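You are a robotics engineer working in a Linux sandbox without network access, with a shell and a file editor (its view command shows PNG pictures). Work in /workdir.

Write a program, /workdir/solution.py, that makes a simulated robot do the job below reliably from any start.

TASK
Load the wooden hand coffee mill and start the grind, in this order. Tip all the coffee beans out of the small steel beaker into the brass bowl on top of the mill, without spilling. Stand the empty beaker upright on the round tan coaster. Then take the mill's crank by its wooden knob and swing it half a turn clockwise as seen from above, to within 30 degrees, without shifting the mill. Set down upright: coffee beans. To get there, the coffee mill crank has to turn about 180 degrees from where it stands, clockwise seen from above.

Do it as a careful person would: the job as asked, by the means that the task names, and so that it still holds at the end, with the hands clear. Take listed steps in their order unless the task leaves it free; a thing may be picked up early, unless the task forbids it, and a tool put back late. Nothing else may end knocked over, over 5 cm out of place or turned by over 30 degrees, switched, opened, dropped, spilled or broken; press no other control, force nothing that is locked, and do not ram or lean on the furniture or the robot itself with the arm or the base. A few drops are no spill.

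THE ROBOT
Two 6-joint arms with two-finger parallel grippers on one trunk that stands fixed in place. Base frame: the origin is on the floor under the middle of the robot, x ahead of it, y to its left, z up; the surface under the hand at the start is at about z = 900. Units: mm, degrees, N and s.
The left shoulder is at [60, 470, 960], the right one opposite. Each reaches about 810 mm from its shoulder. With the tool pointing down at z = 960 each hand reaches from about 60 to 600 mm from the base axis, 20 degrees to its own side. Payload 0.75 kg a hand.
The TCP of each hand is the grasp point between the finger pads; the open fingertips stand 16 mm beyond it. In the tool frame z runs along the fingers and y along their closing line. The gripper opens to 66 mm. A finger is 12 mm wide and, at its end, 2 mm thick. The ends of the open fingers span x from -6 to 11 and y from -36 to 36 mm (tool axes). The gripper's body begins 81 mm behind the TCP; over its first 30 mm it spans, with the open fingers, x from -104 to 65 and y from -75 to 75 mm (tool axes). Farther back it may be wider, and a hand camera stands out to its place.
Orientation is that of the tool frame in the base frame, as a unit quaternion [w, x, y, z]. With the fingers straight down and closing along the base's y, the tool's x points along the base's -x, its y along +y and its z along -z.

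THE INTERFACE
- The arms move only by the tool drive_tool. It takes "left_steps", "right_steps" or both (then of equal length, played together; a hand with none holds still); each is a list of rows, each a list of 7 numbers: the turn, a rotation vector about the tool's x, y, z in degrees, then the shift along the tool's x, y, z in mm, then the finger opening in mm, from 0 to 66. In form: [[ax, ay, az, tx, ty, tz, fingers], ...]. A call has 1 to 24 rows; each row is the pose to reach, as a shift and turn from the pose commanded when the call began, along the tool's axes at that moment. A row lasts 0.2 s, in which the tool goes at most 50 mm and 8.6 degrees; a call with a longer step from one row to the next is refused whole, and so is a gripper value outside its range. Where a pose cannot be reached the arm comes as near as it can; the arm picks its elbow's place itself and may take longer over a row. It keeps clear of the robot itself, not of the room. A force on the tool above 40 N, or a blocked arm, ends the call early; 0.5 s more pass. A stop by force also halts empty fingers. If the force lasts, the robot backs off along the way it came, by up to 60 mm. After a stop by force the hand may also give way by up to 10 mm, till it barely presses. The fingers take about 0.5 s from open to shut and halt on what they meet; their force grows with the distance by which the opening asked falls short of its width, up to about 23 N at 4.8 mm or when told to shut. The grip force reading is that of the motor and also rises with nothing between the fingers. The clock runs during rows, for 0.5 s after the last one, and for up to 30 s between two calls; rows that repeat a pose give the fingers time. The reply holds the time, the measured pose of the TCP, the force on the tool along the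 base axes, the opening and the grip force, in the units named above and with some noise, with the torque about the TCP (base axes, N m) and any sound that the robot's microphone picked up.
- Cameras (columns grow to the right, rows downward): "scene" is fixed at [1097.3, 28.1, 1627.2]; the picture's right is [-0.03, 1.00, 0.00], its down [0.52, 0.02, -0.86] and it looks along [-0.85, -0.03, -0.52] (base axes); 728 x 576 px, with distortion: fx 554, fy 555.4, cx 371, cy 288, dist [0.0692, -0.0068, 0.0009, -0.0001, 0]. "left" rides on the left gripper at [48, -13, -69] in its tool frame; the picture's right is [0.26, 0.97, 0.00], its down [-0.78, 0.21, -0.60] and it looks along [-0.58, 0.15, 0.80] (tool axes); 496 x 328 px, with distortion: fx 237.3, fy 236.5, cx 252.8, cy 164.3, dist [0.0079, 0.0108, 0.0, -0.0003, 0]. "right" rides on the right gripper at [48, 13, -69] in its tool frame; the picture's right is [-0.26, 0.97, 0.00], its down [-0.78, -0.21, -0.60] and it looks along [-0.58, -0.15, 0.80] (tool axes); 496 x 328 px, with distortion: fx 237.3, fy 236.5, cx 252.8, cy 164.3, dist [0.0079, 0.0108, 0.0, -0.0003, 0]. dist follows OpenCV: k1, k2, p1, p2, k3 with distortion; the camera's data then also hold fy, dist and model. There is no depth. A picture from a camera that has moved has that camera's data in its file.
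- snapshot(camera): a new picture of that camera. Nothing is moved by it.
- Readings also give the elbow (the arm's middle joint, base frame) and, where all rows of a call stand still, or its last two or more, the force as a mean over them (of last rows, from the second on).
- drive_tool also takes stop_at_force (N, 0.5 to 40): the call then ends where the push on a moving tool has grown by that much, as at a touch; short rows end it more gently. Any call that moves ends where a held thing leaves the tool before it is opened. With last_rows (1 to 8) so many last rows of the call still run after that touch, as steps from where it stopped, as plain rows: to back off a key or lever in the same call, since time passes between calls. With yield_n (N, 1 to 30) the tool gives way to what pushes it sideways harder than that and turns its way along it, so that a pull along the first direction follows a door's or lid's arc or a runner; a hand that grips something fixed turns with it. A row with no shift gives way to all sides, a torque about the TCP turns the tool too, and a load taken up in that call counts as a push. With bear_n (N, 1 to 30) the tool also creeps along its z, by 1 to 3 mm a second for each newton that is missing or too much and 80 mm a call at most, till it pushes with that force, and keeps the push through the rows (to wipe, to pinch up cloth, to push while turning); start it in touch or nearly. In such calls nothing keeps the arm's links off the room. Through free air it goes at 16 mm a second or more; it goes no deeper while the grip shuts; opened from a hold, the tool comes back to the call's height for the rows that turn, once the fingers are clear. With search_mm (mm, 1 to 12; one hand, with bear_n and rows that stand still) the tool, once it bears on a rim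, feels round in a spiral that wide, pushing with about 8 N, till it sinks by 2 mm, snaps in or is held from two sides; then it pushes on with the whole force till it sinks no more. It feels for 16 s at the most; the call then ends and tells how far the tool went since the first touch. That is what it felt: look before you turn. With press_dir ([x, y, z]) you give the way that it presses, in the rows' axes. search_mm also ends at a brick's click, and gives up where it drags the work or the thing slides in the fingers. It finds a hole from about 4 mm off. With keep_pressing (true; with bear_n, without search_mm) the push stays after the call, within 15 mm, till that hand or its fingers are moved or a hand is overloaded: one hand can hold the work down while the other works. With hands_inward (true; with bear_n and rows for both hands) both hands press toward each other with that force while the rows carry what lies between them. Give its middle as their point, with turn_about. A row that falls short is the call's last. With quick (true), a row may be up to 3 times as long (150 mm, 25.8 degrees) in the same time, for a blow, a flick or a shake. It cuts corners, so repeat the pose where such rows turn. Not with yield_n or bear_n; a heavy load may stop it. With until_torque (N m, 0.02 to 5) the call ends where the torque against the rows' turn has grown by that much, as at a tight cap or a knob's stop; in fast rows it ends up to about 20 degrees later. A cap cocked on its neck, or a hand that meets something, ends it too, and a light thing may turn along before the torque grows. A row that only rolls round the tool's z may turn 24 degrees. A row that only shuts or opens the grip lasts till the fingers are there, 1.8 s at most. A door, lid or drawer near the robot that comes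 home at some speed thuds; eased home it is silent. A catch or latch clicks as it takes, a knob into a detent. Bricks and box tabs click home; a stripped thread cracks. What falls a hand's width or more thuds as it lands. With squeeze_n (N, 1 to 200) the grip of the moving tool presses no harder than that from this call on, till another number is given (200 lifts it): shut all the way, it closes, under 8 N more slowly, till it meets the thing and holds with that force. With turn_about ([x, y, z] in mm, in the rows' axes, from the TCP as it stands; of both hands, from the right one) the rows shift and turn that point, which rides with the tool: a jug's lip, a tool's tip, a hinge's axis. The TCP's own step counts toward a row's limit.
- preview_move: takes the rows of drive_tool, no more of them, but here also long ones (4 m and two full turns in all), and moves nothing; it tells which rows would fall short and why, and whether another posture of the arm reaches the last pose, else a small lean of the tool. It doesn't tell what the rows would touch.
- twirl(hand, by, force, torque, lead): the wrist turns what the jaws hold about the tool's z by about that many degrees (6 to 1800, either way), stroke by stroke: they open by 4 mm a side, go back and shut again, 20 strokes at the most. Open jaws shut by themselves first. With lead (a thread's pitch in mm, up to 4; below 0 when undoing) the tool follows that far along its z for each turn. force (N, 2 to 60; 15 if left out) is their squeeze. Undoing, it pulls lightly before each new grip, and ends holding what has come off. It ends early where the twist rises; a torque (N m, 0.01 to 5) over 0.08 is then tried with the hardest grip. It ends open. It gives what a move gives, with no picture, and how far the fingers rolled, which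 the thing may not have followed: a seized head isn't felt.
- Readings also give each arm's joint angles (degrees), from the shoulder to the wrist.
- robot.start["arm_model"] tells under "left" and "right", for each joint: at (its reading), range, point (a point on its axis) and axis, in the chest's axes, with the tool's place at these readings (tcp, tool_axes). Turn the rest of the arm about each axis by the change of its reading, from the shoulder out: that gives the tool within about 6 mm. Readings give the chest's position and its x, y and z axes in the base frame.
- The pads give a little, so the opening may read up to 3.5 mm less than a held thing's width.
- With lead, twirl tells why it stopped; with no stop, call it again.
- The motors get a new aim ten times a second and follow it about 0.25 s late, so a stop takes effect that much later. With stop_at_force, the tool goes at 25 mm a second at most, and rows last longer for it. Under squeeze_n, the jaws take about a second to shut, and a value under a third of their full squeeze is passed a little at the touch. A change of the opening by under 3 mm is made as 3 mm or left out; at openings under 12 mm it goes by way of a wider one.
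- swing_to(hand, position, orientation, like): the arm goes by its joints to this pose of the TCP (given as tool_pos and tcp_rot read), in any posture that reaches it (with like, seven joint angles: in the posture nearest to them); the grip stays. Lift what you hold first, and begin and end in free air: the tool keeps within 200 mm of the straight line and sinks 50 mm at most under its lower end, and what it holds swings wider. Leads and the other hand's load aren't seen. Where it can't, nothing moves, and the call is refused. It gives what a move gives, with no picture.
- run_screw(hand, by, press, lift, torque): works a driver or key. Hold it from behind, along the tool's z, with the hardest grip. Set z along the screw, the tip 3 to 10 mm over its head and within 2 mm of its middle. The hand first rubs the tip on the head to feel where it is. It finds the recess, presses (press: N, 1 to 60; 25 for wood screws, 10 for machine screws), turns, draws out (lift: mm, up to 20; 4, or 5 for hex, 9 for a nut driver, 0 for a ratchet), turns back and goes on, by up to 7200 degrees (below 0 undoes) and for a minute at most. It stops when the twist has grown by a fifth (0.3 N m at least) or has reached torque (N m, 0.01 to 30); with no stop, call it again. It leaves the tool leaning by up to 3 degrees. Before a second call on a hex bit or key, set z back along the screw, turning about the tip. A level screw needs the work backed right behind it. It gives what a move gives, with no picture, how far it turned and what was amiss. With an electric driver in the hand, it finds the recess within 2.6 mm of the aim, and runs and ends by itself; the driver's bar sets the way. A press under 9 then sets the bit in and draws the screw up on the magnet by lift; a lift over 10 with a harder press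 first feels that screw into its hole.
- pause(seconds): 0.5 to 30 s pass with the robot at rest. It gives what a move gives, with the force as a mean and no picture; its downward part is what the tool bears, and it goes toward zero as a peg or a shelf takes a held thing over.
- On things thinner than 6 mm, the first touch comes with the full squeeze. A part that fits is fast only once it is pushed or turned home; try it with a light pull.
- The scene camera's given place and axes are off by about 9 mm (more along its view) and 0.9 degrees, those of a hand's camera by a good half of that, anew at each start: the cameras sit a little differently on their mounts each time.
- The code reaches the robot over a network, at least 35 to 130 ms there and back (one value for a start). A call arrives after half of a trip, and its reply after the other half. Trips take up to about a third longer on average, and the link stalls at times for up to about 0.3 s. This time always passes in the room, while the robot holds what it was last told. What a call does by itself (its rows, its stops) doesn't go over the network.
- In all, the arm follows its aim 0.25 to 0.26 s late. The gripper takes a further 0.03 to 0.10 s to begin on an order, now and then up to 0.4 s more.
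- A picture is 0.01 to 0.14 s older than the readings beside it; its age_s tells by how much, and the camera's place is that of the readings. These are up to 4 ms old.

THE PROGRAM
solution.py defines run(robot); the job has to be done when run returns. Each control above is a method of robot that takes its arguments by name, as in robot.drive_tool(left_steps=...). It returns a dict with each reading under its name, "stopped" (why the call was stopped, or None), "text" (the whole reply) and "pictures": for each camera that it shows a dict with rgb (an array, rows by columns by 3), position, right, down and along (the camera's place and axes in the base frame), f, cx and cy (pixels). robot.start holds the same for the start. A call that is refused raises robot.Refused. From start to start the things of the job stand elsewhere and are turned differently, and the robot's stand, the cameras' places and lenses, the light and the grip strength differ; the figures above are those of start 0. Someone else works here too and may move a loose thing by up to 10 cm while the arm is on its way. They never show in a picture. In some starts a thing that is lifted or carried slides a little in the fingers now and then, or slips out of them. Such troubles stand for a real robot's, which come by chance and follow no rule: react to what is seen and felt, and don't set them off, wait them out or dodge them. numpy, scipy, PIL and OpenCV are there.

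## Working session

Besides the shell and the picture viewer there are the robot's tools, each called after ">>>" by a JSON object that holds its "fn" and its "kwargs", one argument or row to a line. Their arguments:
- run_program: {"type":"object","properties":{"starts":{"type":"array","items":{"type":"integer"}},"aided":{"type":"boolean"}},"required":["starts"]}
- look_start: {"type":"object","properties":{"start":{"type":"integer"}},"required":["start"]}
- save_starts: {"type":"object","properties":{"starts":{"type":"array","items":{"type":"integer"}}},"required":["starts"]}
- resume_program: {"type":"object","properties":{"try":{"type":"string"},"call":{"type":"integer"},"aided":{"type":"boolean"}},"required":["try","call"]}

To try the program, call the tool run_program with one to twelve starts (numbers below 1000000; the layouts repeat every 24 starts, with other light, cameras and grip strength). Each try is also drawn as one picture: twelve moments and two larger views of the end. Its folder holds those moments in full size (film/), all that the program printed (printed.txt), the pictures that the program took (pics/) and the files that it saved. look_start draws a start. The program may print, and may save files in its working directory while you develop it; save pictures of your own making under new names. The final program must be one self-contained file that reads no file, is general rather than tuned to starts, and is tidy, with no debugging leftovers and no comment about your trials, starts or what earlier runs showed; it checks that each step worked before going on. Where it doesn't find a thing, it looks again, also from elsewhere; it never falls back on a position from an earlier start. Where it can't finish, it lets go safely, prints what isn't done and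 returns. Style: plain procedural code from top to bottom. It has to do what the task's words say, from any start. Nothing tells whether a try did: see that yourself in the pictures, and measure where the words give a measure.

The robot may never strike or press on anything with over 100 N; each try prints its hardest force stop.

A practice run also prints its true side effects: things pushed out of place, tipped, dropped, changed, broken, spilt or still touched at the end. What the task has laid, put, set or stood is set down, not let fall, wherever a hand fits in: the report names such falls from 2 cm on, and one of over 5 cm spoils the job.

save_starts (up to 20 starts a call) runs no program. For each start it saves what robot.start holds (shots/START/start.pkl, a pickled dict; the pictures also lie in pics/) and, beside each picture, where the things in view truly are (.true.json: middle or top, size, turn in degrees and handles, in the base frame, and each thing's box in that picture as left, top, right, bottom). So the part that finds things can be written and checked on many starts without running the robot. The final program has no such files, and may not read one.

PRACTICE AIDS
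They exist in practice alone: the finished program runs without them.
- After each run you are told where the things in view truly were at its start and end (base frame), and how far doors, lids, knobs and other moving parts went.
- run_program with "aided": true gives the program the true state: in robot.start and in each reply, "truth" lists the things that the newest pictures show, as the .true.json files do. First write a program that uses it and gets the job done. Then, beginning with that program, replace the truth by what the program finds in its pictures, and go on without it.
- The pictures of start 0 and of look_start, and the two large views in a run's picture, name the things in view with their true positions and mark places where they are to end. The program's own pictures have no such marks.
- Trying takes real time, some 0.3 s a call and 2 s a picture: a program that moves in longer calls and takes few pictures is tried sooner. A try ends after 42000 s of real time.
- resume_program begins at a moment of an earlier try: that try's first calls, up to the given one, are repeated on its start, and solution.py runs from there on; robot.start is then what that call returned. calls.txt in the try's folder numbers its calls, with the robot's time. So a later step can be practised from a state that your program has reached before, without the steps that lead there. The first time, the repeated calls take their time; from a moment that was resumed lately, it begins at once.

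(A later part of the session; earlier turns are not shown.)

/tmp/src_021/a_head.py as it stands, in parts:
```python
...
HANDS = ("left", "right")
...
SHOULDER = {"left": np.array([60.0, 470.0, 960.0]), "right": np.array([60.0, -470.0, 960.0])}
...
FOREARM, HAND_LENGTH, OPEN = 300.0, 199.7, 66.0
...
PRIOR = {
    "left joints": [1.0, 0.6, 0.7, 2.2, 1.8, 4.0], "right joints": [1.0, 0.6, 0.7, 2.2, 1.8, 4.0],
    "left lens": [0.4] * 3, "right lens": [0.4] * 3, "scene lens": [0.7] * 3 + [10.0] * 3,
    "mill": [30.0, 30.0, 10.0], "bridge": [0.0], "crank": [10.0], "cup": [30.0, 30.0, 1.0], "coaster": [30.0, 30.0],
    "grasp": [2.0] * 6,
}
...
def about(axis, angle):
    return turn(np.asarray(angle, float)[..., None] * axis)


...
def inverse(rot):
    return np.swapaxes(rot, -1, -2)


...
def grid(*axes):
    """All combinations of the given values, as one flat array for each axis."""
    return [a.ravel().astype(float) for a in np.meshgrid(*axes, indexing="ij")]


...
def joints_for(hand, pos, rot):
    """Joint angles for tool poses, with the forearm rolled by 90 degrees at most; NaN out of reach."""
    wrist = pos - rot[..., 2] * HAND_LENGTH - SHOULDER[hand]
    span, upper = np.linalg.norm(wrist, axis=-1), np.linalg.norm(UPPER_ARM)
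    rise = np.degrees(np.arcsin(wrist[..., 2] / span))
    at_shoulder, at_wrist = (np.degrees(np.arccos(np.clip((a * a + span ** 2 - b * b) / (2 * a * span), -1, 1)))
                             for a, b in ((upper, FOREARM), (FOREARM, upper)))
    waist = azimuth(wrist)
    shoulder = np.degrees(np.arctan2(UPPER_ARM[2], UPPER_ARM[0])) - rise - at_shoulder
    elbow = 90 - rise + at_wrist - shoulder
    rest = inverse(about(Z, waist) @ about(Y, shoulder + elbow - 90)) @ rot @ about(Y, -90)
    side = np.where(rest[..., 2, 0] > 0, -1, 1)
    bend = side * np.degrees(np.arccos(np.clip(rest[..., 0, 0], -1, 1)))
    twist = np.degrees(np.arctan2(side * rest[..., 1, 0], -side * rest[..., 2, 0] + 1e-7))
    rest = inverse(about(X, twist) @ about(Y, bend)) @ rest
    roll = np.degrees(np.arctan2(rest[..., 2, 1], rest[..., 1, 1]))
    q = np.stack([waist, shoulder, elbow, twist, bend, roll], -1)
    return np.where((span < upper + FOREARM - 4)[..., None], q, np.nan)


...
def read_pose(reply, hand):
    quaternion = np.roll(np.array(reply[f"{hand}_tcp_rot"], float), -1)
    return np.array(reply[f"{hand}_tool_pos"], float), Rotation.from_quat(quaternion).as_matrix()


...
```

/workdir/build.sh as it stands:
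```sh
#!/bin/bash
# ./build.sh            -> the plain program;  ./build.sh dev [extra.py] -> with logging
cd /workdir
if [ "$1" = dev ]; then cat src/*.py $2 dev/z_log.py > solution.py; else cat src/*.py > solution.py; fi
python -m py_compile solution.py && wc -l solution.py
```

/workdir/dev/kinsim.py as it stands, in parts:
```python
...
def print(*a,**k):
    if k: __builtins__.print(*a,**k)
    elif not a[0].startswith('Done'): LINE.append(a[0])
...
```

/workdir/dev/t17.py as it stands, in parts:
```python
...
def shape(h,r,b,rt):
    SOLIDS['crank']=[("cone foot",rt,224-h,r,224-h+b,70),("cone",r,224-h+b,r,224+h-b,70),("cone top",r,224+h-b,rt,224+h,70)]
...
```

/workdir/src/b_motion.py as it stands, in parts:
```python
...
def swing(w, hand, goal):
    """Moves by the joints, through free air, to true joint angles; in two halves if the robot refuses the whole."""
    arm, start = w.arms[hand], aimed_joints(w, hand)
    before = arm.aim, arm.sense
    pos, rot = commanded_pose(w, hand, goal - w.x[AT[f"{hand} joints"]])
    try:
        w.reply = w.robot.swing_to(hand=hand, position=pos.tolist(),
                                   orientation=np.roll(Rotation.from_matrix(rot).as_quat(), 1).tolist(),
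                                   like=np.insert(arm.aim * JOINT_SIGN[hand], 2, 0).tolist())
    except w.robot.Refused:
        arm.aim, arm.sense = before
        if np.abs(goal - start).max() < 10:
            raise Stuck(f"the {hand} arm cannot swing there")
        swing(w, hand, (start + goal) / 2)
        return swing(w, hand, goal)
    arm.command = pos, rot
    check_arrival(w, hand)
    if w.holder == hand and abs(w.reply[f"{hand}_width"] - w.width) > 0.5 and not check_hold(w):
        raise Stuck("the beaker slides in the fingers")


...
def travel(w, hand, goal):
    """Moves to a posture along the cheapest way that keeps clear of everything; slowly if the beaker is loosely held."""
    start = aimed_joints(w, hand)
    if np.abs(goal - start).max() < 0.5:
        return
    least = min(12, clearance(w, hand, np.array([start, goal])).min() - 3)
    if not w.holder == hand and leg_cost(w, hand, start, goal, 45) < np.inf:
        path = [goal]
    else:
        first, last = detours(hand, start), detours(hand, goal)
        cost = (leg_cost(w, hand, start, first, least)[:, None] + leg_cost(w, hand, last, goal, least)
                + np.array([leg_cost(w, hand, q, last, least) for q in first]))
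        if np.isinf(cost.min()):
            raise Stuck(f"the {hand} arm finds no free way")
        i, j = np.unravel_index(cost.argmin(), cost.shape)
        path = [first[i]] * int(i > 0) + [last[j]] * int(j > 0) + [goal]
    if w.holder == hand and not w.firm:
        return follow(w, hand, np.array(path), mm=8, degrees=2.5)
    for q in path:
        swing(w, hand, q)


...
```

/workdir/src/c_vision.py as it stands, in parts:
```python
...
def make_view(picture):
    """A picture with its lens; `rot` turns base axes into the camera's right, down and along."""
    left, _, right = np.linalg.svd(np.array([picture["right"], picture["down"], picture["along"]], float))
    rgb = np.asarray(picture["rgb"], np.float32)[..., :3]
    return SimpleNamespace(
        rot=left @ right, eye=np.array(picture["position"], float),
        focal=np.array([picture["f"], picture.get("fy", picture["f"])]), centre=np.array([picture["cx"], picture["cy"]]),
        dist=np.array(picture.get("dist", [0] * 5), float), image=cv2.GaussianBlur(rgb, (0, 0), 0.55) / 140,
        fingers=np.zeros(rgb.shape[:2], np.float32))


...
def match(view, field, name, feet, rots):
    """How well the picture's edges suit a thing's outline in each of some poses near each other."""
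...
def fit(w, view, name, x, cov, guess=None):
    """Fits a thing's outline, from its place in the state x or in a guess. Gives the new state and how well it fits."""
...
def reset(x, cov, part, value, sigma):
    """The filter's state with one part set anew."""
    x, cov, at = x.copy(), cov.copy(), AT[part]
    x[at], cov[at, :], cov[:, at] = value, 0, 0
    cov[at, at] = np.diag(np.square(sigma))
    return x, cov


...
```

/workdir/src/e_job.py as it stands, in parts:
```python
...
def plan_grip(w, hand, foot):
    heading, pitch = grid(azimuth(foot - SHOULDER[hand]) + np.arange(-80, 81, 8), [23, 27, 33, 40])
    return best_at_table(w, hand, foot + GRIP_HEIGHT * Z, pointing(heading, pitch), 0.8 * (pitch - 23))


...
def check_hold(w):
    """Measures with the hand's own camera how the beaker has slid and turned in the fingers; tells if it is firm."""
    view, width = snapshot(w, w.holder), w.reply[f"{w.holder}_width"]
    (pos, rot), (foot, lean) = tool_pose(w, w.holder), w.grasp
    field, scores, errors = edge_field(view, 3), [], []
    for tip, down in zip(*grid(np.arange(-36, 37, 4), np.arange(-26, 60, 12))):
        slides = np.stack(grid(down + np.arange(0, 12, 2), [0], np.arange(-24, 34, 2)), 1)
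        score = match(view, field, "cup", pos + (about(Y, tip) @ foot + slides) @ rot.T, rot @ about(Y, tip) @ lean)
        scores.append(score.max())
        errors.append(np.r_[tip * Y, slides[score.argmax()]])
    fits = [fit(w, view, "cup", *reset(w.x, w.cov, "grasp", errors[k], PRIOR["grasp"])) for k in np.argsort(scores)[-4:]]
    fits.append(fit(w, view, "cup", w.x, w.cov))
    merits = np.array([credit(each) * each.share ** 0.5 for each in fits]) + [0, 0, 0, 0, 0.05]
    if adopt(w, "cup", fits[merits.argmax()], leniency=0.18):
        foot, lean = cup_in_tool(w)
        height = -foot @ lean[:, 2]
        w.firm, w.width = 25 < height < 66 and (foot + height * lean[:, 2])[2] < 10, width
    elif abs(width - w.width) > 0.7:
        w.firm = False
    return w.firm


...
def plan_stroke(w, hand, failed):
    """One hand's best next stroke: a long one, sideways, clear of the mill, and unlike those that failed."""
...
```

```bash
cd /workdir && python dev/sum.py 23 | cut -c1-260; W=170 ./lg 23 45 | sed -n '/stand_on/,$p' | grep -v poor | head -44
```

```text
26 n150 grips1 strokes3 g33.0 w 54.6 | Fcup.55#13l:pour
27 n167 grips1 strokes4 g28.9 w 54.7 | Emill16#3l:inspect_mill Ecoaster15#3l:inspect_mill
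28 n149 grips1 strokes3 g33.6 w 54.2 | Fcup.57#18l:pour
29 n150 grips1 strokes3 g33.5 w 54.8 | Mmill16#3l:inspect_mill
30 n153 grips1 strokes3 g32.3 w 54.4 53.8 52.8 |
31 n154 grips1 strokes3 g31.1 w 54.4 52.9 |
32 n147 grips1 strokes3 g32.6 w 55.0 53.0 |
33 n238 grips2 strokes6 g33.1 w 54.4 | Ecoaster15#3l:inspect_mill
34 n195 grips1 strokes6 g20.9 w 55.1 | Fcoaster.54#3l:inspect_mill
40 n168 grips1 strokes4 g30.5 w 54.9 |
43 n204 grips2 strokes3 g28.4 w 54.2 52.4 54.8 54.0 |
45 n198 grips2 strokes3 g26.0 w 54.5 53.9 53.0 51.4 50.2 49.7 54.7 |
73 t116.6 stand_on_coaster/travel/swing r n0 pos[ 516. -241.6 1187.6] q[27 -5 92 0 31 2] w51.4 g24.1
 picture 21 right travel/swing/check_hold
 adopt cup q0.85 sh0.53 su0 at [ 507.8 -250. 1133.5] moved [-1.4 -1.2 -3.6] err [-4.1 -4. -7. ] tilt 1/1 [ 0.3 -8. -0.6 3.4 0.2 -6.6]
76 t120.4 stand_on_coaster/travel/swing r n0 pos[ 401.7 -44.5 1291.3] q[ 65 19 39 -42 74 43] w51.4 g23.3
77 t121.8 stand_on_coaster/travel/swing r n0 pos[ 500.2 83.3 1008.9] q[ 61 50 41 -52 49 67] w50.2 g20.3
 picture 22 right travel/swing/check_hold
 adopt cup q0.90 sh0.57 su1 at [499. 70.1 965.4] moved [-0.8 0. 13.9] err [-2.1 -4.3 -2.4] tilt 7/7 [ 0.2 -13.6 -0.4 -5.9 0.3 -18. ]
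 picture 23 right stand_on_coaster/check_hold
 adopt cup q0.89 sh0.57 su0 at [499. 69.8 964.3] moved [-0. 0. -0.] err [-3.2 -4.6 -2.5] tilt 7/7 [ 0.2 -13.6 -0.4 -5.9 0.3 -18. ]
82 t128.2 look/travel/swing l n0 pos[ 547.8 197.9 1053. ] q[ -12 29 69 -61 75 -134] w66.0 g0.1
 picture 24 left stand_on_coaster/inspect/look
 adopt coaster q0.83 sh1.00 su1 at [503.6 71.1 900. ] moved [2.4 0.9 0. ] err [-3.4 -0.9 0.5] 
 adopt cup q0.77 sh0.92 su0 at [498.2 71. 966.2] moved [-0.6 0.7 1.7] err [-4.1 -3.4 -0.7] tilt 7/7 [ 0.2 -13.6 -0.4 -5.9 0.3 -18. ]
85 t132.7 rest/travel/swing l n0 pos[ 301. 472.3 1159.6] q[ 0 -19 90 0 109 -1] w66.0 g0.1
86 t136.0 carry_aside/travel/swing r n0 pos[369.3 142.7 989.2] q[63 37 65 0 22 2] w49.7 g24.9
87 t136.8 carry_aside/travel/swing r n0 pos[369. 142.6 989.2] q[63 37 65 0 22 2] w49.7 g25.0
 picture 25 right put_aside/carry_aside/check_hold
 adopt cup q0.95 sh0.57 su0 at [365.3 125.8 951.2] moved [-0. -0. 0.] err [-2.8 -2.3 0.7] tilt 0/1 [ 0.3 -13.6 -0.4 -5.9 0.3 -18. ]
90 t139.5 put_aside/set_down/glide r n1 pos[368.3 142.2 987.9] q[63 37 66 0 22 2] w49.7 g25.1
91 t141.0 set_down/shift/glide r n4 pos[368.1 142.6 977.4] q[63 38 66 0 21 2] w49.7 g25.1
92 t142.4 set_down/shift/glide r n4 pos[367.9 142.4 965.5] q[63 38 68 0 19 2] w49.7 g24.8
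93 t143.8 set_down/shift/glide r n4 pos[368.3 143. 952.3] q[63 39 68 0 17 3] w49.7 g24.9
94 t145.1 set_down/shift/glide r n3 pos[367.7 142.1 943.6] q[63 39 70 0 16 2] w49.7 g25.1
95 t146.1 set_down/shift/glide r n2 pos[367.5 141.7 941.4] q[63 40 70 0 15 2] w49.7 g24.9
96 t147.1 set_down/shift/glide r n2 pos[367.6 142.1 939. ] q[63 40 70 0 15 2] w49.7 g25.2
97 t148.2 set_down/shift/glide r n2 pos[367.8 142.5 939.2] q[63 40 70 0 14 2] w49.7 g25.1
98 t149.2 set_down/shift/glide r n2 pos[368. 142.8 939.2] q[63 40 70 0 14 2] w49.7 g25.5
99 t150.4 set_down/shift/glide r n3 pos[367.3 142.6 939.4] q[63 40 70 1 15 0] w49.7 g25.4
100 t152.0 put_aside/set_down/set_fingers r n4 pos[368.8 142.4 940.3] q[63 40 70 -1 14 3] w65.8 g0.0
101 t155.1 set_down/shift/glide r n12 pos[342.8 93.1 976.7] q[63 26 86 0 12 2] w65.8 g0.1
102 t156.6 rest/travel/swing r n0 pos[ 269.9 -50.2 1097.6] q[ 64 -9 110 0 24 2] w65.8 g0.0
103 t159.1 rest/travel/swing r n0 pos[ 308.5 -467.2 1158.1] q[ 0 -19 91 0 106 2] w65.8 g0.0
104 t160.9 look/travel/swing l n0 pos[ 325.4 184.8 1089. ] q[-44 -2 88 -7 82 6] w66.0 g0.0
 picture 26 left pick_cup/inspect/look
 adopt cup q0.76 sh1.00 su0 at [363.9 125.8 900. ] moved [ 0.2 -0.3 -0. ] err [-2.1 -3.2 -0.5] tilt 0/0 
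 adopt mill q0.63 sh0.67 su1 at [ 462.3 -120.7 900. ] moved [ 0.5 -0.2 0. ] err [-6.7 -2.7 0. ] 14.6
107 t166.5 pick_cup/travel/swing l n0 pos[ 275.9 228. 1023.8] q[-48 -36 153 -1 -4 0] w66.0 g0.1
108 t167.8 pick_cup/travel/swing l n0 pos[321.3 174.8 976.1] q[-48 -12 147 0 -22 -1] w66.0 g0.0
 picture 27 left regrip/pick_cup/close_in
 adopt cup q0.80 sh0.80 su0 at [362.5 126.2 900. ] moved [-0.2 -0.1 0. ] err [-3.5 -2.8 -0.5] tilt 0/0 
111 t171.0 pick_cup/close_in/glide l n4 pos[338.4 154.7 964.5] q[-48 -5 142 1 -25 -1] w66.0 g0.1
 picture 28 left regrip/pick_cup/close_in
 adopt cup q0.73 sh0.83 su0 at [362.5 126.2 900. ] moved [-0. -0. -0.] err [-3.5 -2.8 -0.5] tilt 0/0 
114 t174.6 pick_cup/close_in/glide l n6 pos[364. 126.4 948.6] q[-48 4 136 0 -27 -1] w66.0 g0.1
```

```bash
cd /workdir && ./build.sh && awk 'length>120{print FILENAME":"FNR": "length": "$0}' src/*.py; python - <<'EOF'
import ast,re
s=open('/workdir/solution.py').read();t=ast.parse(s)
names=[]
for n in t.body:
    if isinstance(n,(ast.FunctionDef,ast.ClassDef)): names.append(n.name)
    elif isinstance(n,ast.Assign):
        for x in ast.walk(n.targets[0]):
            if isinstance(x,ast.Name): names.append(x.id)
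print([n for n in names if len(re.findall(r'\b'+n+r'\b',s))<2])
for f in t.body:
    if isinstance(f,ast.FunctionDef):
        st={x.id for x in ast.walk(f) if isinstance(x,ast.Name) and isinstance(x.ctx,ast.Store)}|{a.arg for a in f.args.args}
        ld={x.id for x in ast.walk(f) if isinstance(x,ast.Name) and isinstance(x.ctx,ast.Load)}
        if st-ld-{'_'}: print(f.name,'unused',st-ld-{'_'})
        sh=(st&set(names))
        if sh: print(f.name,'shadows',sh)
EOF
```

```text
1560 solution.py
src/a_head.py:33: 122: # A solid is (kind, r0, z0, r1, z1): a square box or a cone from radius r0 at z0 to r1 at z1. A cone names its sharp ends.
src/b_motion.py:135: 121:     """Moves to a posture along the cheapest way that keeps clear of everything; slowly if the beaker is loosely held."""
src/c_vision.py:10: 121:         focal=np.array([picture["f"], picture.get("fy", picture["f"])]), centre=np.array([picture["cx"], picture["cy"]]),
src/c_vision.py:64: 121:     offset = steps[best + 1] + 0.5 * np.clip(0.5 * (before - after) / np.minimum(before - 2 * top + after, -1e-6), -1, 1)
src/c_vision.py:113: 122:         fits.append(SimpleNamespace(eye=view.eye, rot=view.rot, quality=np.mean((np.abs(offset) < 1) & (strength > 0.2))))
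src/e_job.py:52: 121:     fits = [fit(w, view, "cup", *reset(w.x, w.cov, "grasp", errors[k], PRIOR["grasp"])) for k in np.argsort(scores)[-4:]]
src/e_job.py:131: 121:         hand = max(HANDS, key=lambda each: plan_grip(w, each, foot).merit - 0.03 * np.linalg.norm(foot - SHOULDER[each]))
src/e_job.py:402: 124:         plan = max((plan_stroke(w, each, tried) for each in HANDS), key=lambda each: each.merit + 2.5 * (each.hand == hand))
src/e_job.py:423: 128:         w.arms[hand] = SimpleNamespace(command=read_pose(start, hand), aim=q, home=q, sense=np.zeros(6), ahead=[], opening=OPEN)
['run']
joints_for shadows {'rest'}
check_hold shadows {'tip'}
```

```bash
cd /workdir && python - <<'EOF'
def sub(f,a,b):
    s=open(f).read(); assert s.count(a)==1,(f,a,s.count(a)); open(f,'w').write(s.replace(a,b))
sub('src/a_head.py','# A solid is (kind, r0, z0, r1, z1): a square box or a cone from radius r0 at z0 to r1 at z1. A cone names its sharp ends.',
 '# A solid is (kind, r0, z0, r1, z1): a square box, or a cone from radius r0 at z0 to r1 at z1, with its sharp ends.')
sub('src/a_head.py','''    rest = inverse(about(Z, waist) @ about(Y, shoulder + elbow - 90)) @ rot @ about(Y, -90)
    side = np.where(rest[..., 2, 0] > 0, -1, 1)
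    bend = side * np.degrees(np.arccos(np.clip(rest[..., 0, 0], -1, 1)))
    twist = np.degrees(np.arctan2(side * rest[..., 1, 0], -side * rest[..., 2, 0] + 1e-7))
    rest = inverse(about(X, twist) @ about(Y, bend)) @ rest
    roll = np.degrees(np.arctan2(rest[..., 2, 1], rest[..., 1, 1]))''','''    local = inverse(about(Z, waist) @ about(Y, shoulder + elbow - 90)) @ rot @ about(Y, -90)
    side = np.where(local[..., 2, 0] > 0, -1, 1)
    bend = side * np.degrees(np.arccos(np.clip(local[..., 0, 0], -1, 1)))
    twist = np.degrees(np.arctan2(side * local[..., 1, 0], -side * local[..., 2, 0] + 1e-7))
    local = inverse(about(X, twist) @ about(Y, bend)) @ local
    roll = np.degrees(np.arctan2(local[..., 2, 1], local[..., 1, 1]))''')
sub('src/b_motion.py','Moves to a posture along the cheapest way that keeps clear of everything; slowly if the beaker is loosely held.','Moves to a posture by the cheapest way that keeps clear of everything; slowly if the beaker is loosely held.')
sub('src/b_motion.py','''    """Moves by the joints, through free air, to true joint angles; in two halves if the robot refuses the whole."""''','''    """Moves by the joints, through free air, to true joint angles; in two halves if the robot refuses the whole.

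    If the fingers' opening has changed on the way, the beaker has moved between them and is looked at.
    """''')
sub('src/b_motion.py','if not w.holder == hand and leg_cost','if w.holder != hand and leg_cost')
sub('src/c_vision.py','''        rot=left @ right, eye=np.array(picture["position"], float),
        focal=np.array([picture["f"], picture.get("fy", picture["f"])]), centre=np.array([picture["cx"], picture["cy"]]),
        dist=np.array(picture.get("dist", [0] * 5), float), image=cv2.GaussianBlur(rgb, (0, 0), 0.55) / 140,
        fingers=np.zeros(rgb.shape[:2], np.float32))''','''        rot=left @ right, eye=np.array(picture["position"], float), centre=np.array([picture["cx"], picture["cy"]]),
        focal=np.array([picture["f"], picture.get("fy", picture["f"])]), dist=np.array(picture.get("dist", [0.0] * 5)),
        image=cv2.GaussianBlur(rgb, (0, 0), 0.55) / 140, fingers=np.zeros(rgb.shape[:2], np.float32))''')
sub('src/c_vision.py','''    offset = steps[best + 1] + 0.5 * np.clip(0.5 * (before - after) / np.minimum(before - 2 * top + after, -1e-6), -1, 1)
    return offset, np.clip''','''    between = np.clip(0.5 * (before - after) / np.minimum(before - 2 * top + after, -1e-6), -1, 1)
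    return steps[best + 1] + 0.5 * between, np.clip''')
sub('src/c_vision.py','''        fits.append(SimpleNamespace(eye=view.eye, rot=view.rot, quality=np.mean((np.abs(offset) < 1) & (strength > 0.2))))''','''        quality = np.mean((np.abs(offset) < 1) & (strength > 0.2))
        fits.append(SimpleNamespace(eye=view.eye, rot=view.rot, quality=quality))''')
sub('src/e_job.py','''    for tip, down in zip(*grid(np.arange(-36, 37, 4), np.arange(-26, 60, 12))):
        slides = np.stack(grid(down + np.arange(0, 12, 2), [0], np.arange(-24, 34, 2)), 1)
        score = match(view, field, "cup", pos + (about(Y, tip) @ foot + slides) @ rot.T, rot @ about(Y, tip) @ lean)
        scores.append(score.max())
        errors.append(np.r_[tip * Y, slides[score.argmax()]])
    fits = [fit(w, view, "cup", *reset(w.x, w.cov, "grasp", errors[k], PRIOR["grasp"])) for k in np.argsort(scores)[-4:]]
''','''    for tilt, down in zip(*grid(np.arange(-36, 37, 4), np.arange(-26, 60, 12))):
        slides = np.stack(grid(down + np.arange(0, 12, 2), [0], np.arange(-24, 34, 2)), 1)
        score = match(view, field, "cup", pos + (about(Y, tilt) @ foot + slides) @ rot.T, rot @ about(Y, tilt) @ lean)
        scores.append(score.max())
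        errors.append(np.r_[tilt * Y, slides[score.argmax()]])
    likeliest = np.array(errors)[np.argsort(scores)[-4:]]
    fits = [fit(w, view, "cup", *reset(w.x, w.cov, "grasp", error, PRIOR["grasp"])) for error in likeliest]
''')
sub('src/e_job.py','''        hand = max(HANDS, key=lambda each: plan_grip(w, each, foot).merit - 0.03 * np.linalg.norm(foot - SHOULDER[each]))
''','''        merits = [plan_grip(w, each, foot).merit - 0.03 * np.linalg.norm(foot - SHOULDER[each]) for each in HANDS]
        hand = HANDS[np.argmax(merits)]
''')
sub('src/e_job.py','''        plan = max((plan_stroke(w, each, tried) for each in HANDS), key=lambda each: each.merit + 2.5 * (each.hand == hand))
''','''        plans = [plan_stroke(w, each, tried) for each in HANDS]
        plan = max(plans, key=lambda each: each.merit + 2.5 * (each.hand == hand))
''')
sub('src/e_job.py','''        w.arms[hand] = SimpleNamespace(command=read_pose(start, hand), aim=q, home=q, sense=np.zeros(6), ahead=[], opening=OPEN)
''','''        w.arms[hand] = SimpleNamespace(command=read_pose(start, hand), aim=q, home=q, sense=np.zeros(6), ahead=[],
                                       opening=OPEN)
''')
EOF
./build.sh; awk 'length>120{print FILENAME":"FNR": "length}' src/*.py; export OMP_NUM_THREADS=1; ./kin.sh 100 4 | grep -E "Trouble|Not|STUCK|swing|Error" | cut -c1-330; sed -n '/^def close_in/,/^def regrip/p' solution.py; sed -n '/^def recover/,$p' solution.py
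```

```text
1567 solution.py
10 cup[ 521 -400]|gripL -144 -80/23/enan|gripR 28 0/23/e145|gripR 28 0/23/e145|pourR 5|pourL -46|[swing r gap 7 ends 66 7]||POUR -50/60/0 g7 q3 68|setR 23|setL 25|[swing r gap 7 ends 7 124]|down@478,123|R8/36|R13/36|R13/52|R15/49 | gap 11 n 92
def close_in(w, hand, rot):
    """Lines the open fingers up with the beaker and, once they are seen to be in line, brings them round it."""
    for _ in range(5):
        if not sight(w, hand, snapshot(w, hand), "cup", 20):
            break
        line = corner_path(thing_pose(w, "cup")[0] + GRIP_HEIGHT * Z, rot, 70, 0)[0][2:6]
        if np.linalg.norm(line[0] - forward(hand, aimed_joints(w, hand))[0]) < 4:
            glide(w, hand, line[1:], rot, mm=8)
            return True
        glide(w, hand, line[:1], rot, mm=8)
    return False


def pick_cup(w, hand):
    """Takes the beaker by its sides and lifts it; if it slides in the fingers, stands it down and takes it anew."""
    for _ in range(8):
        observe(w, inspect(w, hand, "cup", 55, 240), "mill")
        foot = thing_pose(w, "cup")[0]
        plan = plan_grip(w, hand, foot)
        if plan.merit < -20:
            raise Stuck(f"the beaker is out of the {hand} hand's reach")
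        travel(w, hand, plan.path[0])
        if close_in(w, hand, plan.rot):
            w.width = set_fingers(w, hand, 0, squeeze_n=200)
            if abs(w.width - GRIP_WIDTH) < 4:
                pos, rot = tool_pose(w, hand)
                held = (thing_pose(w, "cup")[0] - pos) @ rot
                w.holder, w.firm, w.grasp = hand, True, (held - Y * (held + GRIP_HEIGHT * rot[2])[1], rot.T)
                w.x, w.cov = reset(w.x, w.cov, "grasp", 0, PRIOR["grasp"])
                shift(w, hand, 20 * Z, mm=6)
                shift(w, hand, 35 * Z, mm=10)
                if check_hold(w):
                    return
                set_down(w, foot)
                continue
            set_fingers(w, hand, OPEN)
        follow(w, hand, plan.path[:1], mm=10)
    raise Stuck("the beaker cannot be picked up")


def take_cup(w):
    """Gets the beaker into the hand that reaches it best, unless one holds it already."""
    if not w.holder:
        foot = thing_pose(w, "cup")[0]
        merits = [plan_grip(w, each, foot).merit - 0.03 * np.linalg.norm(foot - SHOULDER[each]) for each in HANDS]
        hand = HANDS[np.argmax(merits)]
        rest(w, OTHER[hand])
        pick_cup(w, hand)


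def carry_aside(w, taker):
    """Carries the beaker over a free spot where the hand `taker` can get it, a near one if it is loosely held."""
    hand = w.holder
    spots = np.stack(grid([330, 365, 400], np.arange(-275, 276, 25), [TABLE]), 1)
    spots = np.vstack([spots, np.r_[w.x[AT["cup"]][:2], TABLE]])
    for name, room in (("mill", 130), ("coaster", 90)):
        spots = spots[np.linalg.norm(spots - thing_pose(w, name)[0], axis=1) > room]
    merits = [min(plan_set_down(w, hand, spot).merit, plan_grip(w, taker, spot).merit) for spot in spots]
    if max(merits) < -10:
        raise Stuck("there is no free spot for the beaker")
    way = np.linalg.norm(spots - thing_pose(w, "cup")[0], axis=1)
    spot = spots[np.argmax(merits - 0.02 * spots[:, 0] - (0.01 if w.firm else 0.1) * way)]
    rest(w, OTHER[hand])
    travel(w, hand, plan_set_down(w, hand, spot).path[-1])
    check_hold(w)
    return spot


def put_aside(w, taker):
    hand = w.holder
    set_down(w, carry_aside(w, taker))
    rest(w, hand)


def regrip(w, taker):
def recover(w):
    """After a mishap: gets the free hands out of the way, and stands the beaker down if it is only loosely held."""
    if w.holder and not holds_cup(w, w.holder):
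        w.holder = None
        w.known.discard("cup")
    for hand in HANDS:
        w.arms[hand].ahead = []
        if hand != w.holder:
            if w.arms[hand].opening < OPEN:
                set_fingers(w, hand, OPEN)
            rest(w, hand)
    if w.holder and not w.firm:
        put_aside(w, w.holder)


def run(robot):
    w = begin(robot)
    steps = [(load_mill, "tip the beans into the mill"), (stand_on_coaster, "stand the beaker on the coaster"),
             (turn_crank, "swing the crank half a turn"), (keep_on_coaster, "check that the beaker is still in place")]
    troubles = (Stuck, robot.Refused, ValueError, cv2.error)
    for hand in HANDS:
        with suppress(*troubles):
            calibrate(w, hand)
    for _ in range(8):
        try:
            recover(w)
            while steps:
                steps[0][0](w)
                steps.pop(0)
            print("Done: the beans are in the mill, the beaker stands on the coaster and the crank is turned.")
            return
        except troubles as trouble:
            print(f"Trouble while trying to {steps[0][1]}: {trouble}.")
    with suppress(*troubles):
        recover(w)
        if w.holder:
            put_aside(w, w.holder)
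    print("Not done: " + "; ".join(words for _, words in steps) + ".")
```

>>> {"fn": "run_program", "kwargs": {
  "starts": [100,101,102,103,104,105,106,107,108,109,110,111]
}}

```text
start 100: the program ran to its end; ended at 244 s after 150 calls; force stops 0; side effects: none; picture: runs/024_start100/film.png
truly, at the start (base frame, mm): coffee bean cup middle [327.0, -223.0, 943.0], turned 170.0 degrees; coffee mill middle [411.0, -54.0, 992.0], turned 68.0 degrees; coaster middle [374.0, 183.0, 903.0], turned -138.0 degrees; coffee mill crank middle [459.0, -28.0, 1113.0], turned to 40.0 degrees (shut 0.0, open 360.0); egg cup middle [330.0, -551.0, 924.0], turned 90.0 degrees; water jug middle [581.0, -392.0, 975.0], turned -100.0 degrees; kitchen scale tare button middle [569.0, 345.0, 919.0], slid to -0.0 (shut 0.0, open 2.0); wooden spoon middle [560.0, -640.0, 908.0], turned -87.0 degrees; kitchen scale middle [655.0, 400.0, 909.0], turned -90.0 degrees
truly, at the end (base frame, mm): coffee bean cup middle [374.0, 184.0, 950.0], turned -115.0 degrees; coffee mill middle [411.0, -54.0, 992.0], turned 68.0 degrees; coaster middle [374.0, 183.0, 904.0], turned -138.0 degrees; coffee mill crank middle [365.0, -84.0, 1114.0], turned to 215.0 degrees (shut 0.0, open 360.0); egg cup middle [330.0, -551.0, 924.0], turned 90.0 degrees; water jug middle [581.0, -392.0, 975.0], turned -100.0 degrees; kitchen scale tare button middle [569.0, 345.0, 919.0], slid to -0.0 (shut 0.0, open 2.0); wooden spoon middle [560.0, -640.0, 908.0], turned -87.0 degrees; kitchen scale middle [655.0, 400.0, 909.0], turned -90.0 degrees
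truly, parts that move: coffee mill crank turns from 0 (shut) to 360 (open) degrees: 40 at the start, 40 to 215 on the way, 215 at the end; kitchen scale tare button slides from 0 (shut) to 2 (open) mm: -0 at the start, -0 to -0 on the way, -0 at the end
Done: the beans are in the mill, the beaker stands on the coaster and the crank is turned.

start 101: the program ran to its end; ended at 241 s after 147 calls; force stops 0; side effects: none; picture: runs/024_start101/film.png
truly, at the start (base frame, mm): coffee bean cup middle [479.0, -284.0, 943.0], turned -25.0 degrees; coffee mill middle [413.0, -29.0, 992.0], turned 64.0 degrees; coaster middle [358.0, 194.0, 903.0], turned -167.0 degrees; coffee mill crank middle [463.0, -7.0, 1113.0], turned to 40.0 degrees (shut 0.0, open 360.0); egg cup middle [380.0, -622.0, 924.0], turned 90.0 degrees; water jug middle [631.0, -442.0, 975.0], turned -100.0 degrees
truly, at the end (base frame, mm): coffee bean cup middle [354.0, 196.0, 950.0], turned -2.0 degrees; coffee mill middle [413.0, -29.0, 992.0], turned 64.0 degrees; coaster middle [358.0, 194.0, 904.0], turned -167.0 degrees; coffee mill crank middle [365.0, -55.0, 1113.0], turned to 215.1 degrees (shut 0.0, open 360.0); egg cup middle [380.0, -622.0, 924.0], turned 90.0 degrees; water jug middle [631.0, -442.0, 975.0], turned -100.0 degrees
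truly, parts that move: coffee mill crank turns from 0 (shut) to 360 (open) degrees: 40 at the start, 40 to 215.1 on the way, 215.1 at the end; kitchen scale tare button slides from 0 (shut) to 2 (open) mm: -0 at the start, -0 to -0 on the way, -0 at the end
Done: the beans are in the mill, the beaker stands on the coaster and the crank is turned.

start 102: the program ran to its end; ended at 301 s after 190 calls; force stops 0; side effects: none; picture: runs/024_start102/film.png
truly, at the start (base frame, mm): coffee bean cup middle [306.0, -332.0, 943.0], turned -32.0 degrees; coffee mill middle [450.0, -64.0, 992.0], turned 84.0 degrees; coaster middle [292.0, 65.0, 903.0], turned -100.0 degrees; coffee mill crank middle [490.0, -26.0, 1113.0], turned to 40.0 degrees (shut 0.0, open 360.0); egg cup middle [330.0, -609.0, 924.0], turned 90.0 degrees; water jug middle [581.0, -442.0, 975.0], turned -100.0 degrees; kitchen scale tare button middle [569.0, 295.0, 919.0], slid to -0.0 (shut 0.0, open 2.0); wooden spoon middle [560.0, -690.0, 908.0], turned -87.0 degrees
truly, at the end (base frame, mm): coffee bean cup middle [292.0, 66.0, 950.0], turned 90.0 degrees; coffee mill middle [450.0, -64.0, 992.0], turned 83.0 degrees; coaster middle [292.0, 65.0, 904.0], turned -100.0 degrees; coffee mill crank middle [416.0, -107.0, 1114.0], turned to 212.2 degrees (shut 0.0, open 360.0); egg cup middle [330.0, -609.0, 924.0], turned 90.0 degrees; water jug middle [581.0, -442.0, 975.0], turned -100.0 degrees; kitchen scale tare button middle [569.0, 295.0, 919.0], slid to -0.0 (shut 0.0, open 2.0); wooden spoon middle [560.0, -690.0, 908.0], turned -87.0 degrees; kitchen scale middle [655.0, 350.0, 909.0], turned -90.0 degrees
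truly, parts that move: coffee mill crank turns from 0 (shut) to 360 (open) degrees: 40 at the start, 40 to 212.2 on the way, 212.2 at the end; kitchen scale tare button slides from 0 (shut) to 2 (open) mm: -0 at the start, -0 to -0 on the way, -0 at the end; soda maker button slides from 0 (shut) to 12 (open) mm: -0 at the start, -0 to -0 on the way, -0 at the end
Done: the beans are in the mill, the beaker stands on the coaster and the crank is turned.

start 103: the program ran to its end; ended at 259 s after 153 calls; force stops 0; side effects: none; picture: runs/024_start103/film.png
truly, at the start (base frame, mm): coffee bean cup middle [534.0, -281.0, 943.0], turned 163.0 degrees; coffee mill middle [480.0, -87.0, 992.0], turned 107.0 degrees; coaster middle [377.0, 112.0, 903.0], turned 61.0 degrees; coffee mill crank middle [502.0, -37.0, 1113.0], turned to 40.0 degrees (shut 0.0, open 360.0); egg cup middle [380.0, -606.0, 924.0], turned 90.0 degrees; water jug middle [631.0, -442.0, 975.0], turned -100.0 degrees; kitchen scale tare button middle [619.0, 295.0, 919.0], slid to -0.0 (shut 0.0, open 2.0)
truly, at the end (base frame, mm): coffee bean cup middle [378.0, 113.0, 950.0], turned 159.0 degrees; coffee mill middle [480.0, -87.0, 992.0], turned 107.0 degrees; coaster middle [377.0, 112.0, 904.0], turned 61.0 degrees; coffee mill crank middle [460.0, -138.0, 1114.0], turned to 218.4 degrees (shut 0.0, open 360.0); egg cup middle [380.0, -606.0, 924.0], turned 90.0 degrees; water jug middle [631.0, -442.0, 975.0], turned -100.0 degrees; kitchen scale tare button middle [619.0, 295.0, 919.0], slid to -0.0 (shut 0.0, open 2.0)
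truly, parts that move: coffee mill crank turns from 0 (shut) to 360 (open) degrees: 40 at the start, 40 to 218.4 on the way, 218.4 at the end; kitchen scale tare button slides from 0 (shut) to 2 (open) mm: -0 at the start, -0 to -0 on the way, -0 at the end
Done: the beans are in the mill, the beaker stands on the coaster and the crank is turned.

start 104: the program ran to its end; ended at 244 s after 150 calls; force stops 0; side effects: none; picture: runs/024_start104/film.png
truly, at the start (base frame, mm): coffee bean cup middle [393.0, -405.0, 943.0], turned 150.0 degrees; coffee mill middle [476.0, -131.0, 992.0], turned 102.0 degrees; coaster middle [410.0, 50.0, 903.0], turned 40.0 degrees; coffee mill crank middle [502.0, -83.0, 1113.0], turned to 40.0 degrees (shut 0.0, open 360.0); egg cup middle [330.0, -697.0, 924.0], turned 90.0 degrees; water jug middle [581.0, -442.0, 975.0], turned -100.0 degrees; kitchen scale tare button middle [569.0, 295.0, 919.0], slid to -0.0 (shut 0.0, open 2.0); wooden spoon middle [560.0, -690.0, 908.0], turned -87.0 degrees; coffee grounds box middle [492.0, -128.0, 940.0], turned 102.0 degrees; kitchen scale middle [655.0, 350.0, 909.0], turned -90.0 degrees
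truly, at the end (base frame, mm): coffee bean cup middle [408.0, 54.0, 950.0], turned -139.0 degrees; coffee mill middle [476.0, -131.0, 992.0], turned 102.0 degrees; coaster middle [410.0, 50.0, 904.0], turned 40.0 degrees; coffee mill crank middle [453.0, -180.0, 1114.0], turned to 216.9 degrees (shut 0.0, open 360.0); egg cup middle [330.0, -697.0, 924.0], turned 90.0 degrees; water jug middle [581.0, -442.0, 975.0], turned -100.0 degrees; kitchen scale tare button middle [569.0, 295.0, 919.0], slid to -0.0 (shut 0.0, open 2.0); wooden spoon middle [560.0, -690.0, 908.0], turned -87.0 degrees; coffee grounds box middle [492.0, -128.0, 940.0], turned 102.0 degrees; kitchen scale middle [655.0, 350.0, 909.0], turned -90.0 degrees
truly, parts that move: coffee mill crank turns from 0 (shut) to 360 (open) degrees: 40 at the start, 40 to 216.9 on the way, 216.9 at the end; kitchen scale tare button slides from 0 (shut) to 2 (open) mm: -0 at the start, -0 to -0 on the way, -0 at the end; soda maker button slides from 0 (shut) to 12 (open) mm: -0 at the start, -0 to -0 on the way, -0 at the end
Done: the beans are in the mill, the beaker stands on the coaster and the crank is turned.

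start 105: the program ran to its end; ended at 517 s after 403 calls; force stops 0; side effects: bean cup tipped; picture: runs/024_start105/film.png
truly, at the start (base frame, mm): coffee bean cup middle [492.0, -229.0, 943.0], turned 179.0 degrees; coffee mill middle [503.0, 7.0, 992.0], turned 71.0 degrees; coaster middle [500.0, 177.0, 903.0], turned 128.0 degrees; coffee mill crank middle [550.0, 35.0, 1113.0], turned to 40.0 degrees (shut 0.0, open 360.0); egg cup middle [380.0, -518.0, 924.0], turned 90.0 degrees; kitchen scale tare button middle [619.0, 445.0, 919.0], slid to -0.0 (shut 0.0, open 2.0); wooden spoon middle [610.0, -540.0, 908.0], turned -87.0 degrees; water jug middle [631.0, -292.0, 975.0], turned -100.0 degrees
truly, at the end (base frame, mm): coffee bean cup middle [313.0, -1.0, 928.0], turned -152.0 degrees; coffee mill middle [503.0, 7.0, 992.0], turned 71.0 degrees; coaster middle [500.0, 177.0, 903.0], turned 128.0 degrees; coffee mill crank middle [550.0, 35.0, 1114.0], turned to 40.0 degrees (shut 0.0, open 360.0); egg cup middle [380.0, -518.0, 924.0], turned 90.0 degrees; kitchen scale tare button middle [619.0, 445.0, 919.0], slid to -0.0 (shut 0.0, open 2.0); wooden spoon middle [610.0, -540.0, 908.0], turned -87.0 degrees; water jug middle [631.0, -292.0, 975.0], turned -100.0 degrees
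truly, parts that move: coffee mill crank turns from 0 (shut) to 360 (open) degrees: 40 at the start, 40 to 40 on the way, 40 at the end; kitchen scale tare button slides from 0 (shut) to 2 (open) mm: -0 at the start, -0 to -0 on the way, -0 at the end
Trouble while trying to stand the beaker on the coaster: stopped in row 6 (left hand): the held thing left the tool; the commanded pose is now the measured one.
Trouble while trying to stand the beaker on the coaster: the cup is nowhere to be seen.
Trouble while trying to stand the beaker on the coaster: the cup is nowhere to be seen.
Trouble while trying to stand the beaker on the coaster: the cup is nowhere to be seen.
Trouble while trying to stand the beaker on the coaster: the cup is nowhere to be seen.
Trouble while trying to stand the beaker on the coaster: the cup is nowhere to be seen.
Trouble while trying to stand the beaker on the coaster: the cup is nowhere to be seen.
Trouble while trying to stand the beaker on the coaster: the cup is nowhere to be seen.
Not done: stand the beaker on the coaster; swing the crank half a turn; check that the beaker is still in place.

start 106: the program ran to its end; ended at 310 s after 185 calls; force stops 0; side effects: none; picture: runs/024_start106/film.png
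truly, at the start (base frame, mm): coffee bean cup middle [454.0, -337.0, 943.0], turned -59.0 degrees; coffee mill middle [544.0, -64.0, 992.0], turned 80.0 degrees; coaster middle [478.0, 123.0, 903.0], turned -93.0 degrees; coffee mill crank middle [586.0, -29.0, 1113.0], turned to 40.0 degrees (shut 0.0, open 360.0); egg cup middle [380.0, -675.0, 924.0], turned 90.0 degrees; water jug middle [631.0, -442.0, 975.0], turned -100.0 degrees; kitchen scale tare button middle [619.0, 295.0, 919.0], slid to -0.0 (shut 0.0, open 2.0)
truly, at the end (base frame, mm): coffee bean cup middle [478.0, 124.0, 950.0], turned 46.0 degrees; coffee mill middle [544.0, -64.0, 992.0], turned 80.0 degrees; coaster middle [478.0, 123.0, 904.0], turned -93.0 degrees; coffee mill crank middle [505.0, -102.0, 1114.0], turned to 215.6 degrees (shut 0.0, open 360.0); egg cup middle [380.0, -675.0, 924.0], turned 90.0 degrees; water jug middle [631.0, -442.0, 975.0], turned -100.0 degrees; kitchen scale tare button middle [619.0, 295.0, 919.0], slid to -0.0 (shut 0.0, open 2.0)
truly, parts that move: coffee mill crank turns from 0 (shut) to 360 (open) degrees: 40 at the start, 40 to 215.6 on the way, 215.6 at the end; kitchen scale tare button slides from 0 (shut) to 2 (open) mm: -0 at the start, -0 to -0 on the way, -0 at the end; soda maker button slides from 0 (shut) to 12 (open) mm: -0 at the start, -0 to -0 on the way, -0 at the end
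Done: the beans are in the mill, the beaker stands on the coaster and the crank is turned.

start 107: the program ran to its end; ended at 311 s after 194 calls; force stops 0; side effects: none; picture: runs/024_start107/film.png
truly, at the start (base frame, mm): coffee bean cup middle [462.0, -416.0, 943.0], turned 8.0 degrees; coffee mill middle [469.0, -15.0, 992.0], turned 79.0 degrees; coaster middle [291.0, 13.0, 903.0], turned -94.0 degrees; coffee mill crank middle [512.0, 19.0, 1113.0], turned to 40.0 degrees (shut 0.0, open 360.0); egg cup middle [330.0, -640.0, 924.0], turned 90.0 degrees; water jug middle [581.0, -442.0, 975.0], turned -100.0 degrees; kitchen scale tare button middle [569.0, 295.0, 919.0], slid to -0.0 (shut 0.0, open 2.0); wooden spoon middle [560.0, -690.0, 908.0], turned -87.0 degrees
truly, at the end (base frame, mm): coffee bean cup middle [288.0, 18.0, 950.0], turned 139.0 degrees; coffee mill middle [469.0, -15.0, 992.0], turned 79.0 degrees; coaster middle [291.0, 13.0, 904.0], turned -94.0 degrees; coffee mill crank middle [428.0, -51.0, 1114.0], turned to 217.1 degrees (shut 0.0, open 360.0); egg cup middle [330.0, -640.0, 924.0], turned 90.0 degrees; water jug middle [581.0, -442.0, 975.0], turned -100.0 degrees; kitchen scale tare button middle [569.0, 295.0, 919.0], slid to -0.0 (shut 0.0, open 2.0); wooden spoon middle [560.0, -690.0, 908.0], turned -87.0 degrees; kitchen scale middle [655.0, 350.0, 909.0], turned -90.0 degrees
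truly, parts that move: coffee mill crank turns from 0 (shut) to 360 (open) degrees: 40 at the start, 40 to 217.1 on the way, 217.1 at the end; kitchen scale tare button slides from 0 (shut) to 2 (open) mm: -0 at the start, -0 to -0 on the way, -0 at the end; soda maker button slides from 0 (shut) to 12 (open) mm: -0 at the start, -0 to -0 on the way, -0 at the end
Done: the beans are in the mill, the beaker stands on the coaster and the crank is turned.

start 108: the program ran to its end; ended at 298 s after 186 calls; force stops 0; side effects: none; picture: runs/024_start108/film.png
truly, at the start (base frame, mm): coffee bean cup middle [278.0, -285.0, 943.0], turned -168.0 degrees; coffee mill middle [410.0, -45.0, 992.0], turned 99.0 degrees; coaster middle [312.0, 261.0, 903.0], turned 77.0 degrees; coffee mill crank middle [438.0, 2.0, 1113.0], turned to 40.0 degrees (shut 0.0, open 360.0); egg cup middle [270.0, -550.0, 924.0], turned 90.0 degrees; water jug middle [581.0, -442.0, 975.0], turned -100.0 degrees; kitchen scale tare button middle [569.0, 295.0, 919.0], slid to -0.0 (shut 0.0, open 2.0); wooden spoon middle [560.0, -690.0, 908.0], turned -87.0 degrees; kitchen scale middle [655.0, 350.0, 909.0], turned -90.0 degrees
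truly, at the end (base frame, mm): coffee bean cup middle [315.0, 262.0, 950.0], turned -179.0 degrees; coffee mill middle [410.0, -45.0, 992.0], turned 99.0 degrees; coaster middle [312.0, 261.0, 904.0], turned 77.0 degrees; coffee mill crank middle [385.0, -94.0, 1114.0], turned to 216.2 degrees (shut 0.0, open 360.0); egg cup middle [270.0, -550.0, 924.0], turned 90.0 degrees; water jug middle [581.0, -442.0, 975.0], turned -100.0 degrees; kitchen scale tare button middle [569.0, 295.0, 919.0], slid to -0.0 (shut 0.0, open 2.0); wooden spoon middle [560.0, -690.0, 908.0], turned -87.0 degrees; kitchen scale middle [655.0, 350.0, 909.0], turned -90.0 degrees
truly, parts that move: coffee mill crank turns from 0 (shut) to 360 (open) degrees: 40 at the start, 40 to 216.2 on the way, 216.2 at the end; kitchen scale tare button slides from 0 (shut) to 2 (open) mm: -0 at the start, -0 to -0 on the way, -0 at the end
Done: the beans are in the mill, the beaker stands on the coaster and the crank is turned.

start 109: the program ran to its end; ended at 344 s after 218 calls; force stops 0; side effects: none; picture: runs/024_start109/film.png
truly, at the start (base frame, mm): coffee bean cup middle [509.0, -310.0, 943.0], turned -32.0 degrees; coffee mill middle [510.0, -64.0, 992.0], turned 70.0 degrees; coaster middle [445.0, 233.0, 903.0], turned -47.0 degrees; coffee mill crank middle [557.0, -37.0, 1113.0], turned to 40.0 degrees (shut 0.0, open 360.0); egg cup middle [380.0, -561.0, 924.0], turned 90.0 degrees; water jug middle [631.0, -492.0, 975.0], turned -100.0 degrees
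truly, at the end (base frame, mm): coffee bean cup middle [447.0, 235.0, 950.0], turned 48.0 degrees; coffee mill middle [510.0, -64.0, 992.0], turned 70.0 degrees; coaster middle [445.0, 233.0, 904.0], turned -48.0 degrees; coffee mill crank middle [465.0, -95.0, 1114.0], turned to 214.9 degrees (shut 0.0, open 360.0); egg cup middle [380.0, -561.0, 924.0], turned 90.0 degrees; water jug middle [631.0, -492.0, 975.0], turned -100.0 degrees
truly, parts that move: coffee mill crank turns from 0 (shut) to 360 (open) degrees: 40 at the start, 40 to 214.9 on the way, 214.9 at the end; kitchen scale tare button slides from 0 (shut) to 2 (open) mm: -0 at the start, -0 to -0 on the way, -0 at the end; soda maker button slides from 0 (shut) to 12 (open) mm: -0 at the start, -0 to -0 on the way, -0 at the end
Done: the beans are in the mill, the beaker stands on the coaster and the crank is turned.

start 110: the program ran to its end; ended at 243 s after 144 calls; force stops 0; side effects: none; picture: runs/024_start110/film.png
truly, at the start (base frame, mm): coffee bean cup middle [330.0, -320.0, 943.0], turned 28.0 degrees; coffee mill middle [409.0, -53.0, 992.0], turned 85.0 degrees; coaster middle [374.0, 132.0, 903.0], turned -3.0 degrees; coffee mill crank middle [448.0, -15.0, 1113.0], turned to 40.0 degrees (shut 0.0, open 360.0); egg cup middle [330.0, -598.0, 924.0], turned 90.0 degrees; water jug middle [581.0, -442.0, 975.0], turned -100.0 degrees; kitchen scale tare button middle [569.0, 295.0, 919.0], slid to -0.0 (shut 0.0, open 2.0); wooden spoon middle [560.0, -690.0, 908.0], turned -87.0 degrees; kitchen scale middle [655.0, 350.0, 909.0], turned -90.0 degrees
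truly, at the end (base frame, mm): coffee bean cup middle [375.0, 135.0, 950.0], turned -62.0 degrees; coffee mill middle [409.0, -53.0, 992.0], turned 85.0 degrees; coaster middle [374.0, 132.0, 904.0], turned -3.0 degrees; coffee mill crank middle [373.0, -94.0, 1114.0], turned to 215.6 degrees (shut 0.0, open 360.0); egg cup middle [330.0, -598.0, 924.0], turned 90.0 degrees; water jug middle [581.0, -442.0, 975.0], turned -100.0 degrees; kitchen scale tare button middle [569.0, 295.0, 919.0], slid to -0.0 (shut 0.0, open 2.0); wooden spoon middle [560.0, -690.0, 908.0], turned -87.0 degrees; kitchen scale middle [655.0, 350.0, 909.0], turned -90.0 degrees
truly, parts that move: coffee mill crank turns from 0 (shut) to 360 (open) degrees: 40 at the start, 40 to 215.6 on the way, 215.6 at the end; kitchen scale tare button slides from 0 (shut) to 2 (open) mm: -0 at the start, -0 to -0 on the way, -0 at the end
Done: the beans are in the mill, the beaker stands on the coaster and the crank is turned.

start 111: the program ran to its end; ended at 279 s after 167 calls; force stops 0; side effects: none; picture: runs/024_start111/film.png
truly, at the start (base frame, mm): coffee bean cup middle [355.0, -347.0, 943.0], turned 48.0 degrees; coffee mill middle [501.0, -37.0, 992.0], turned 72.0 degrees; coaster middle [392.0, 166.0, 903.0], turned 66.0 degrees; coffee mill crank middle [547.0, -8.0, 1113.0], turned to 40.0 degrees (shut 0.0, open 360.0); egg cup middle [380.0, -633.0, 924.0], turned 90.0 degrees; water jug middle [631.0, -392.0, 975.0], turned -100.0 degrees; kitchen scale tare button middle [619.0, 345.0, 919.0], slid to -0.0 (shut 0.0, open 2.0); wooden spoon middle [610.0, -640.0, 908.0], turned -87.0 degrees
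truly, at the end (base frame, mm): coffee bean cup middle [391.0, 167.0, 950.0], turned 169.0 degrees; coffee mill middle [501.0, -37.0, 992.0], turned 72.0 degrees; coaster middle [392.0, 166.0, 904.0], turned 66.0 degrees; coffee mill crank middle [457.0, -70.0, 1114.0], turned to 214.9 degrees (shut 0.0, open 360.0); egg cup middle [380.0, -633.0, 924.0], turned 90.0 degrees; water jug middle [631.0, -392.0, 975.0], turned -100.0 degrees; kitchen scale tare button middle [619.0, 345.0, 919.0], slid to -0.0 (shut 0.0, open 2.0); wooden spoon middle [610.0, -640.0, 908.0], turned -87.0 degrees
truly, parts that move: coffee mill crank turns from 0 (shut) to 360 (open) degrees: 40 at the start, 39.5 to 214.9 on the way, 214.9 at the end; kitchen scale tare button slides from 0 (shut) to 2 (open) mm: -0 at the start, -0 to -0 on the way, -0 at the end; soda maker button slides from 0 (shut) to 12 (open) mm: -0 at the start, -0 to -0 on the way, -0 at the end
Done: the beans are in the mill, the beaker stands on the coaster and the crank is turned.
```

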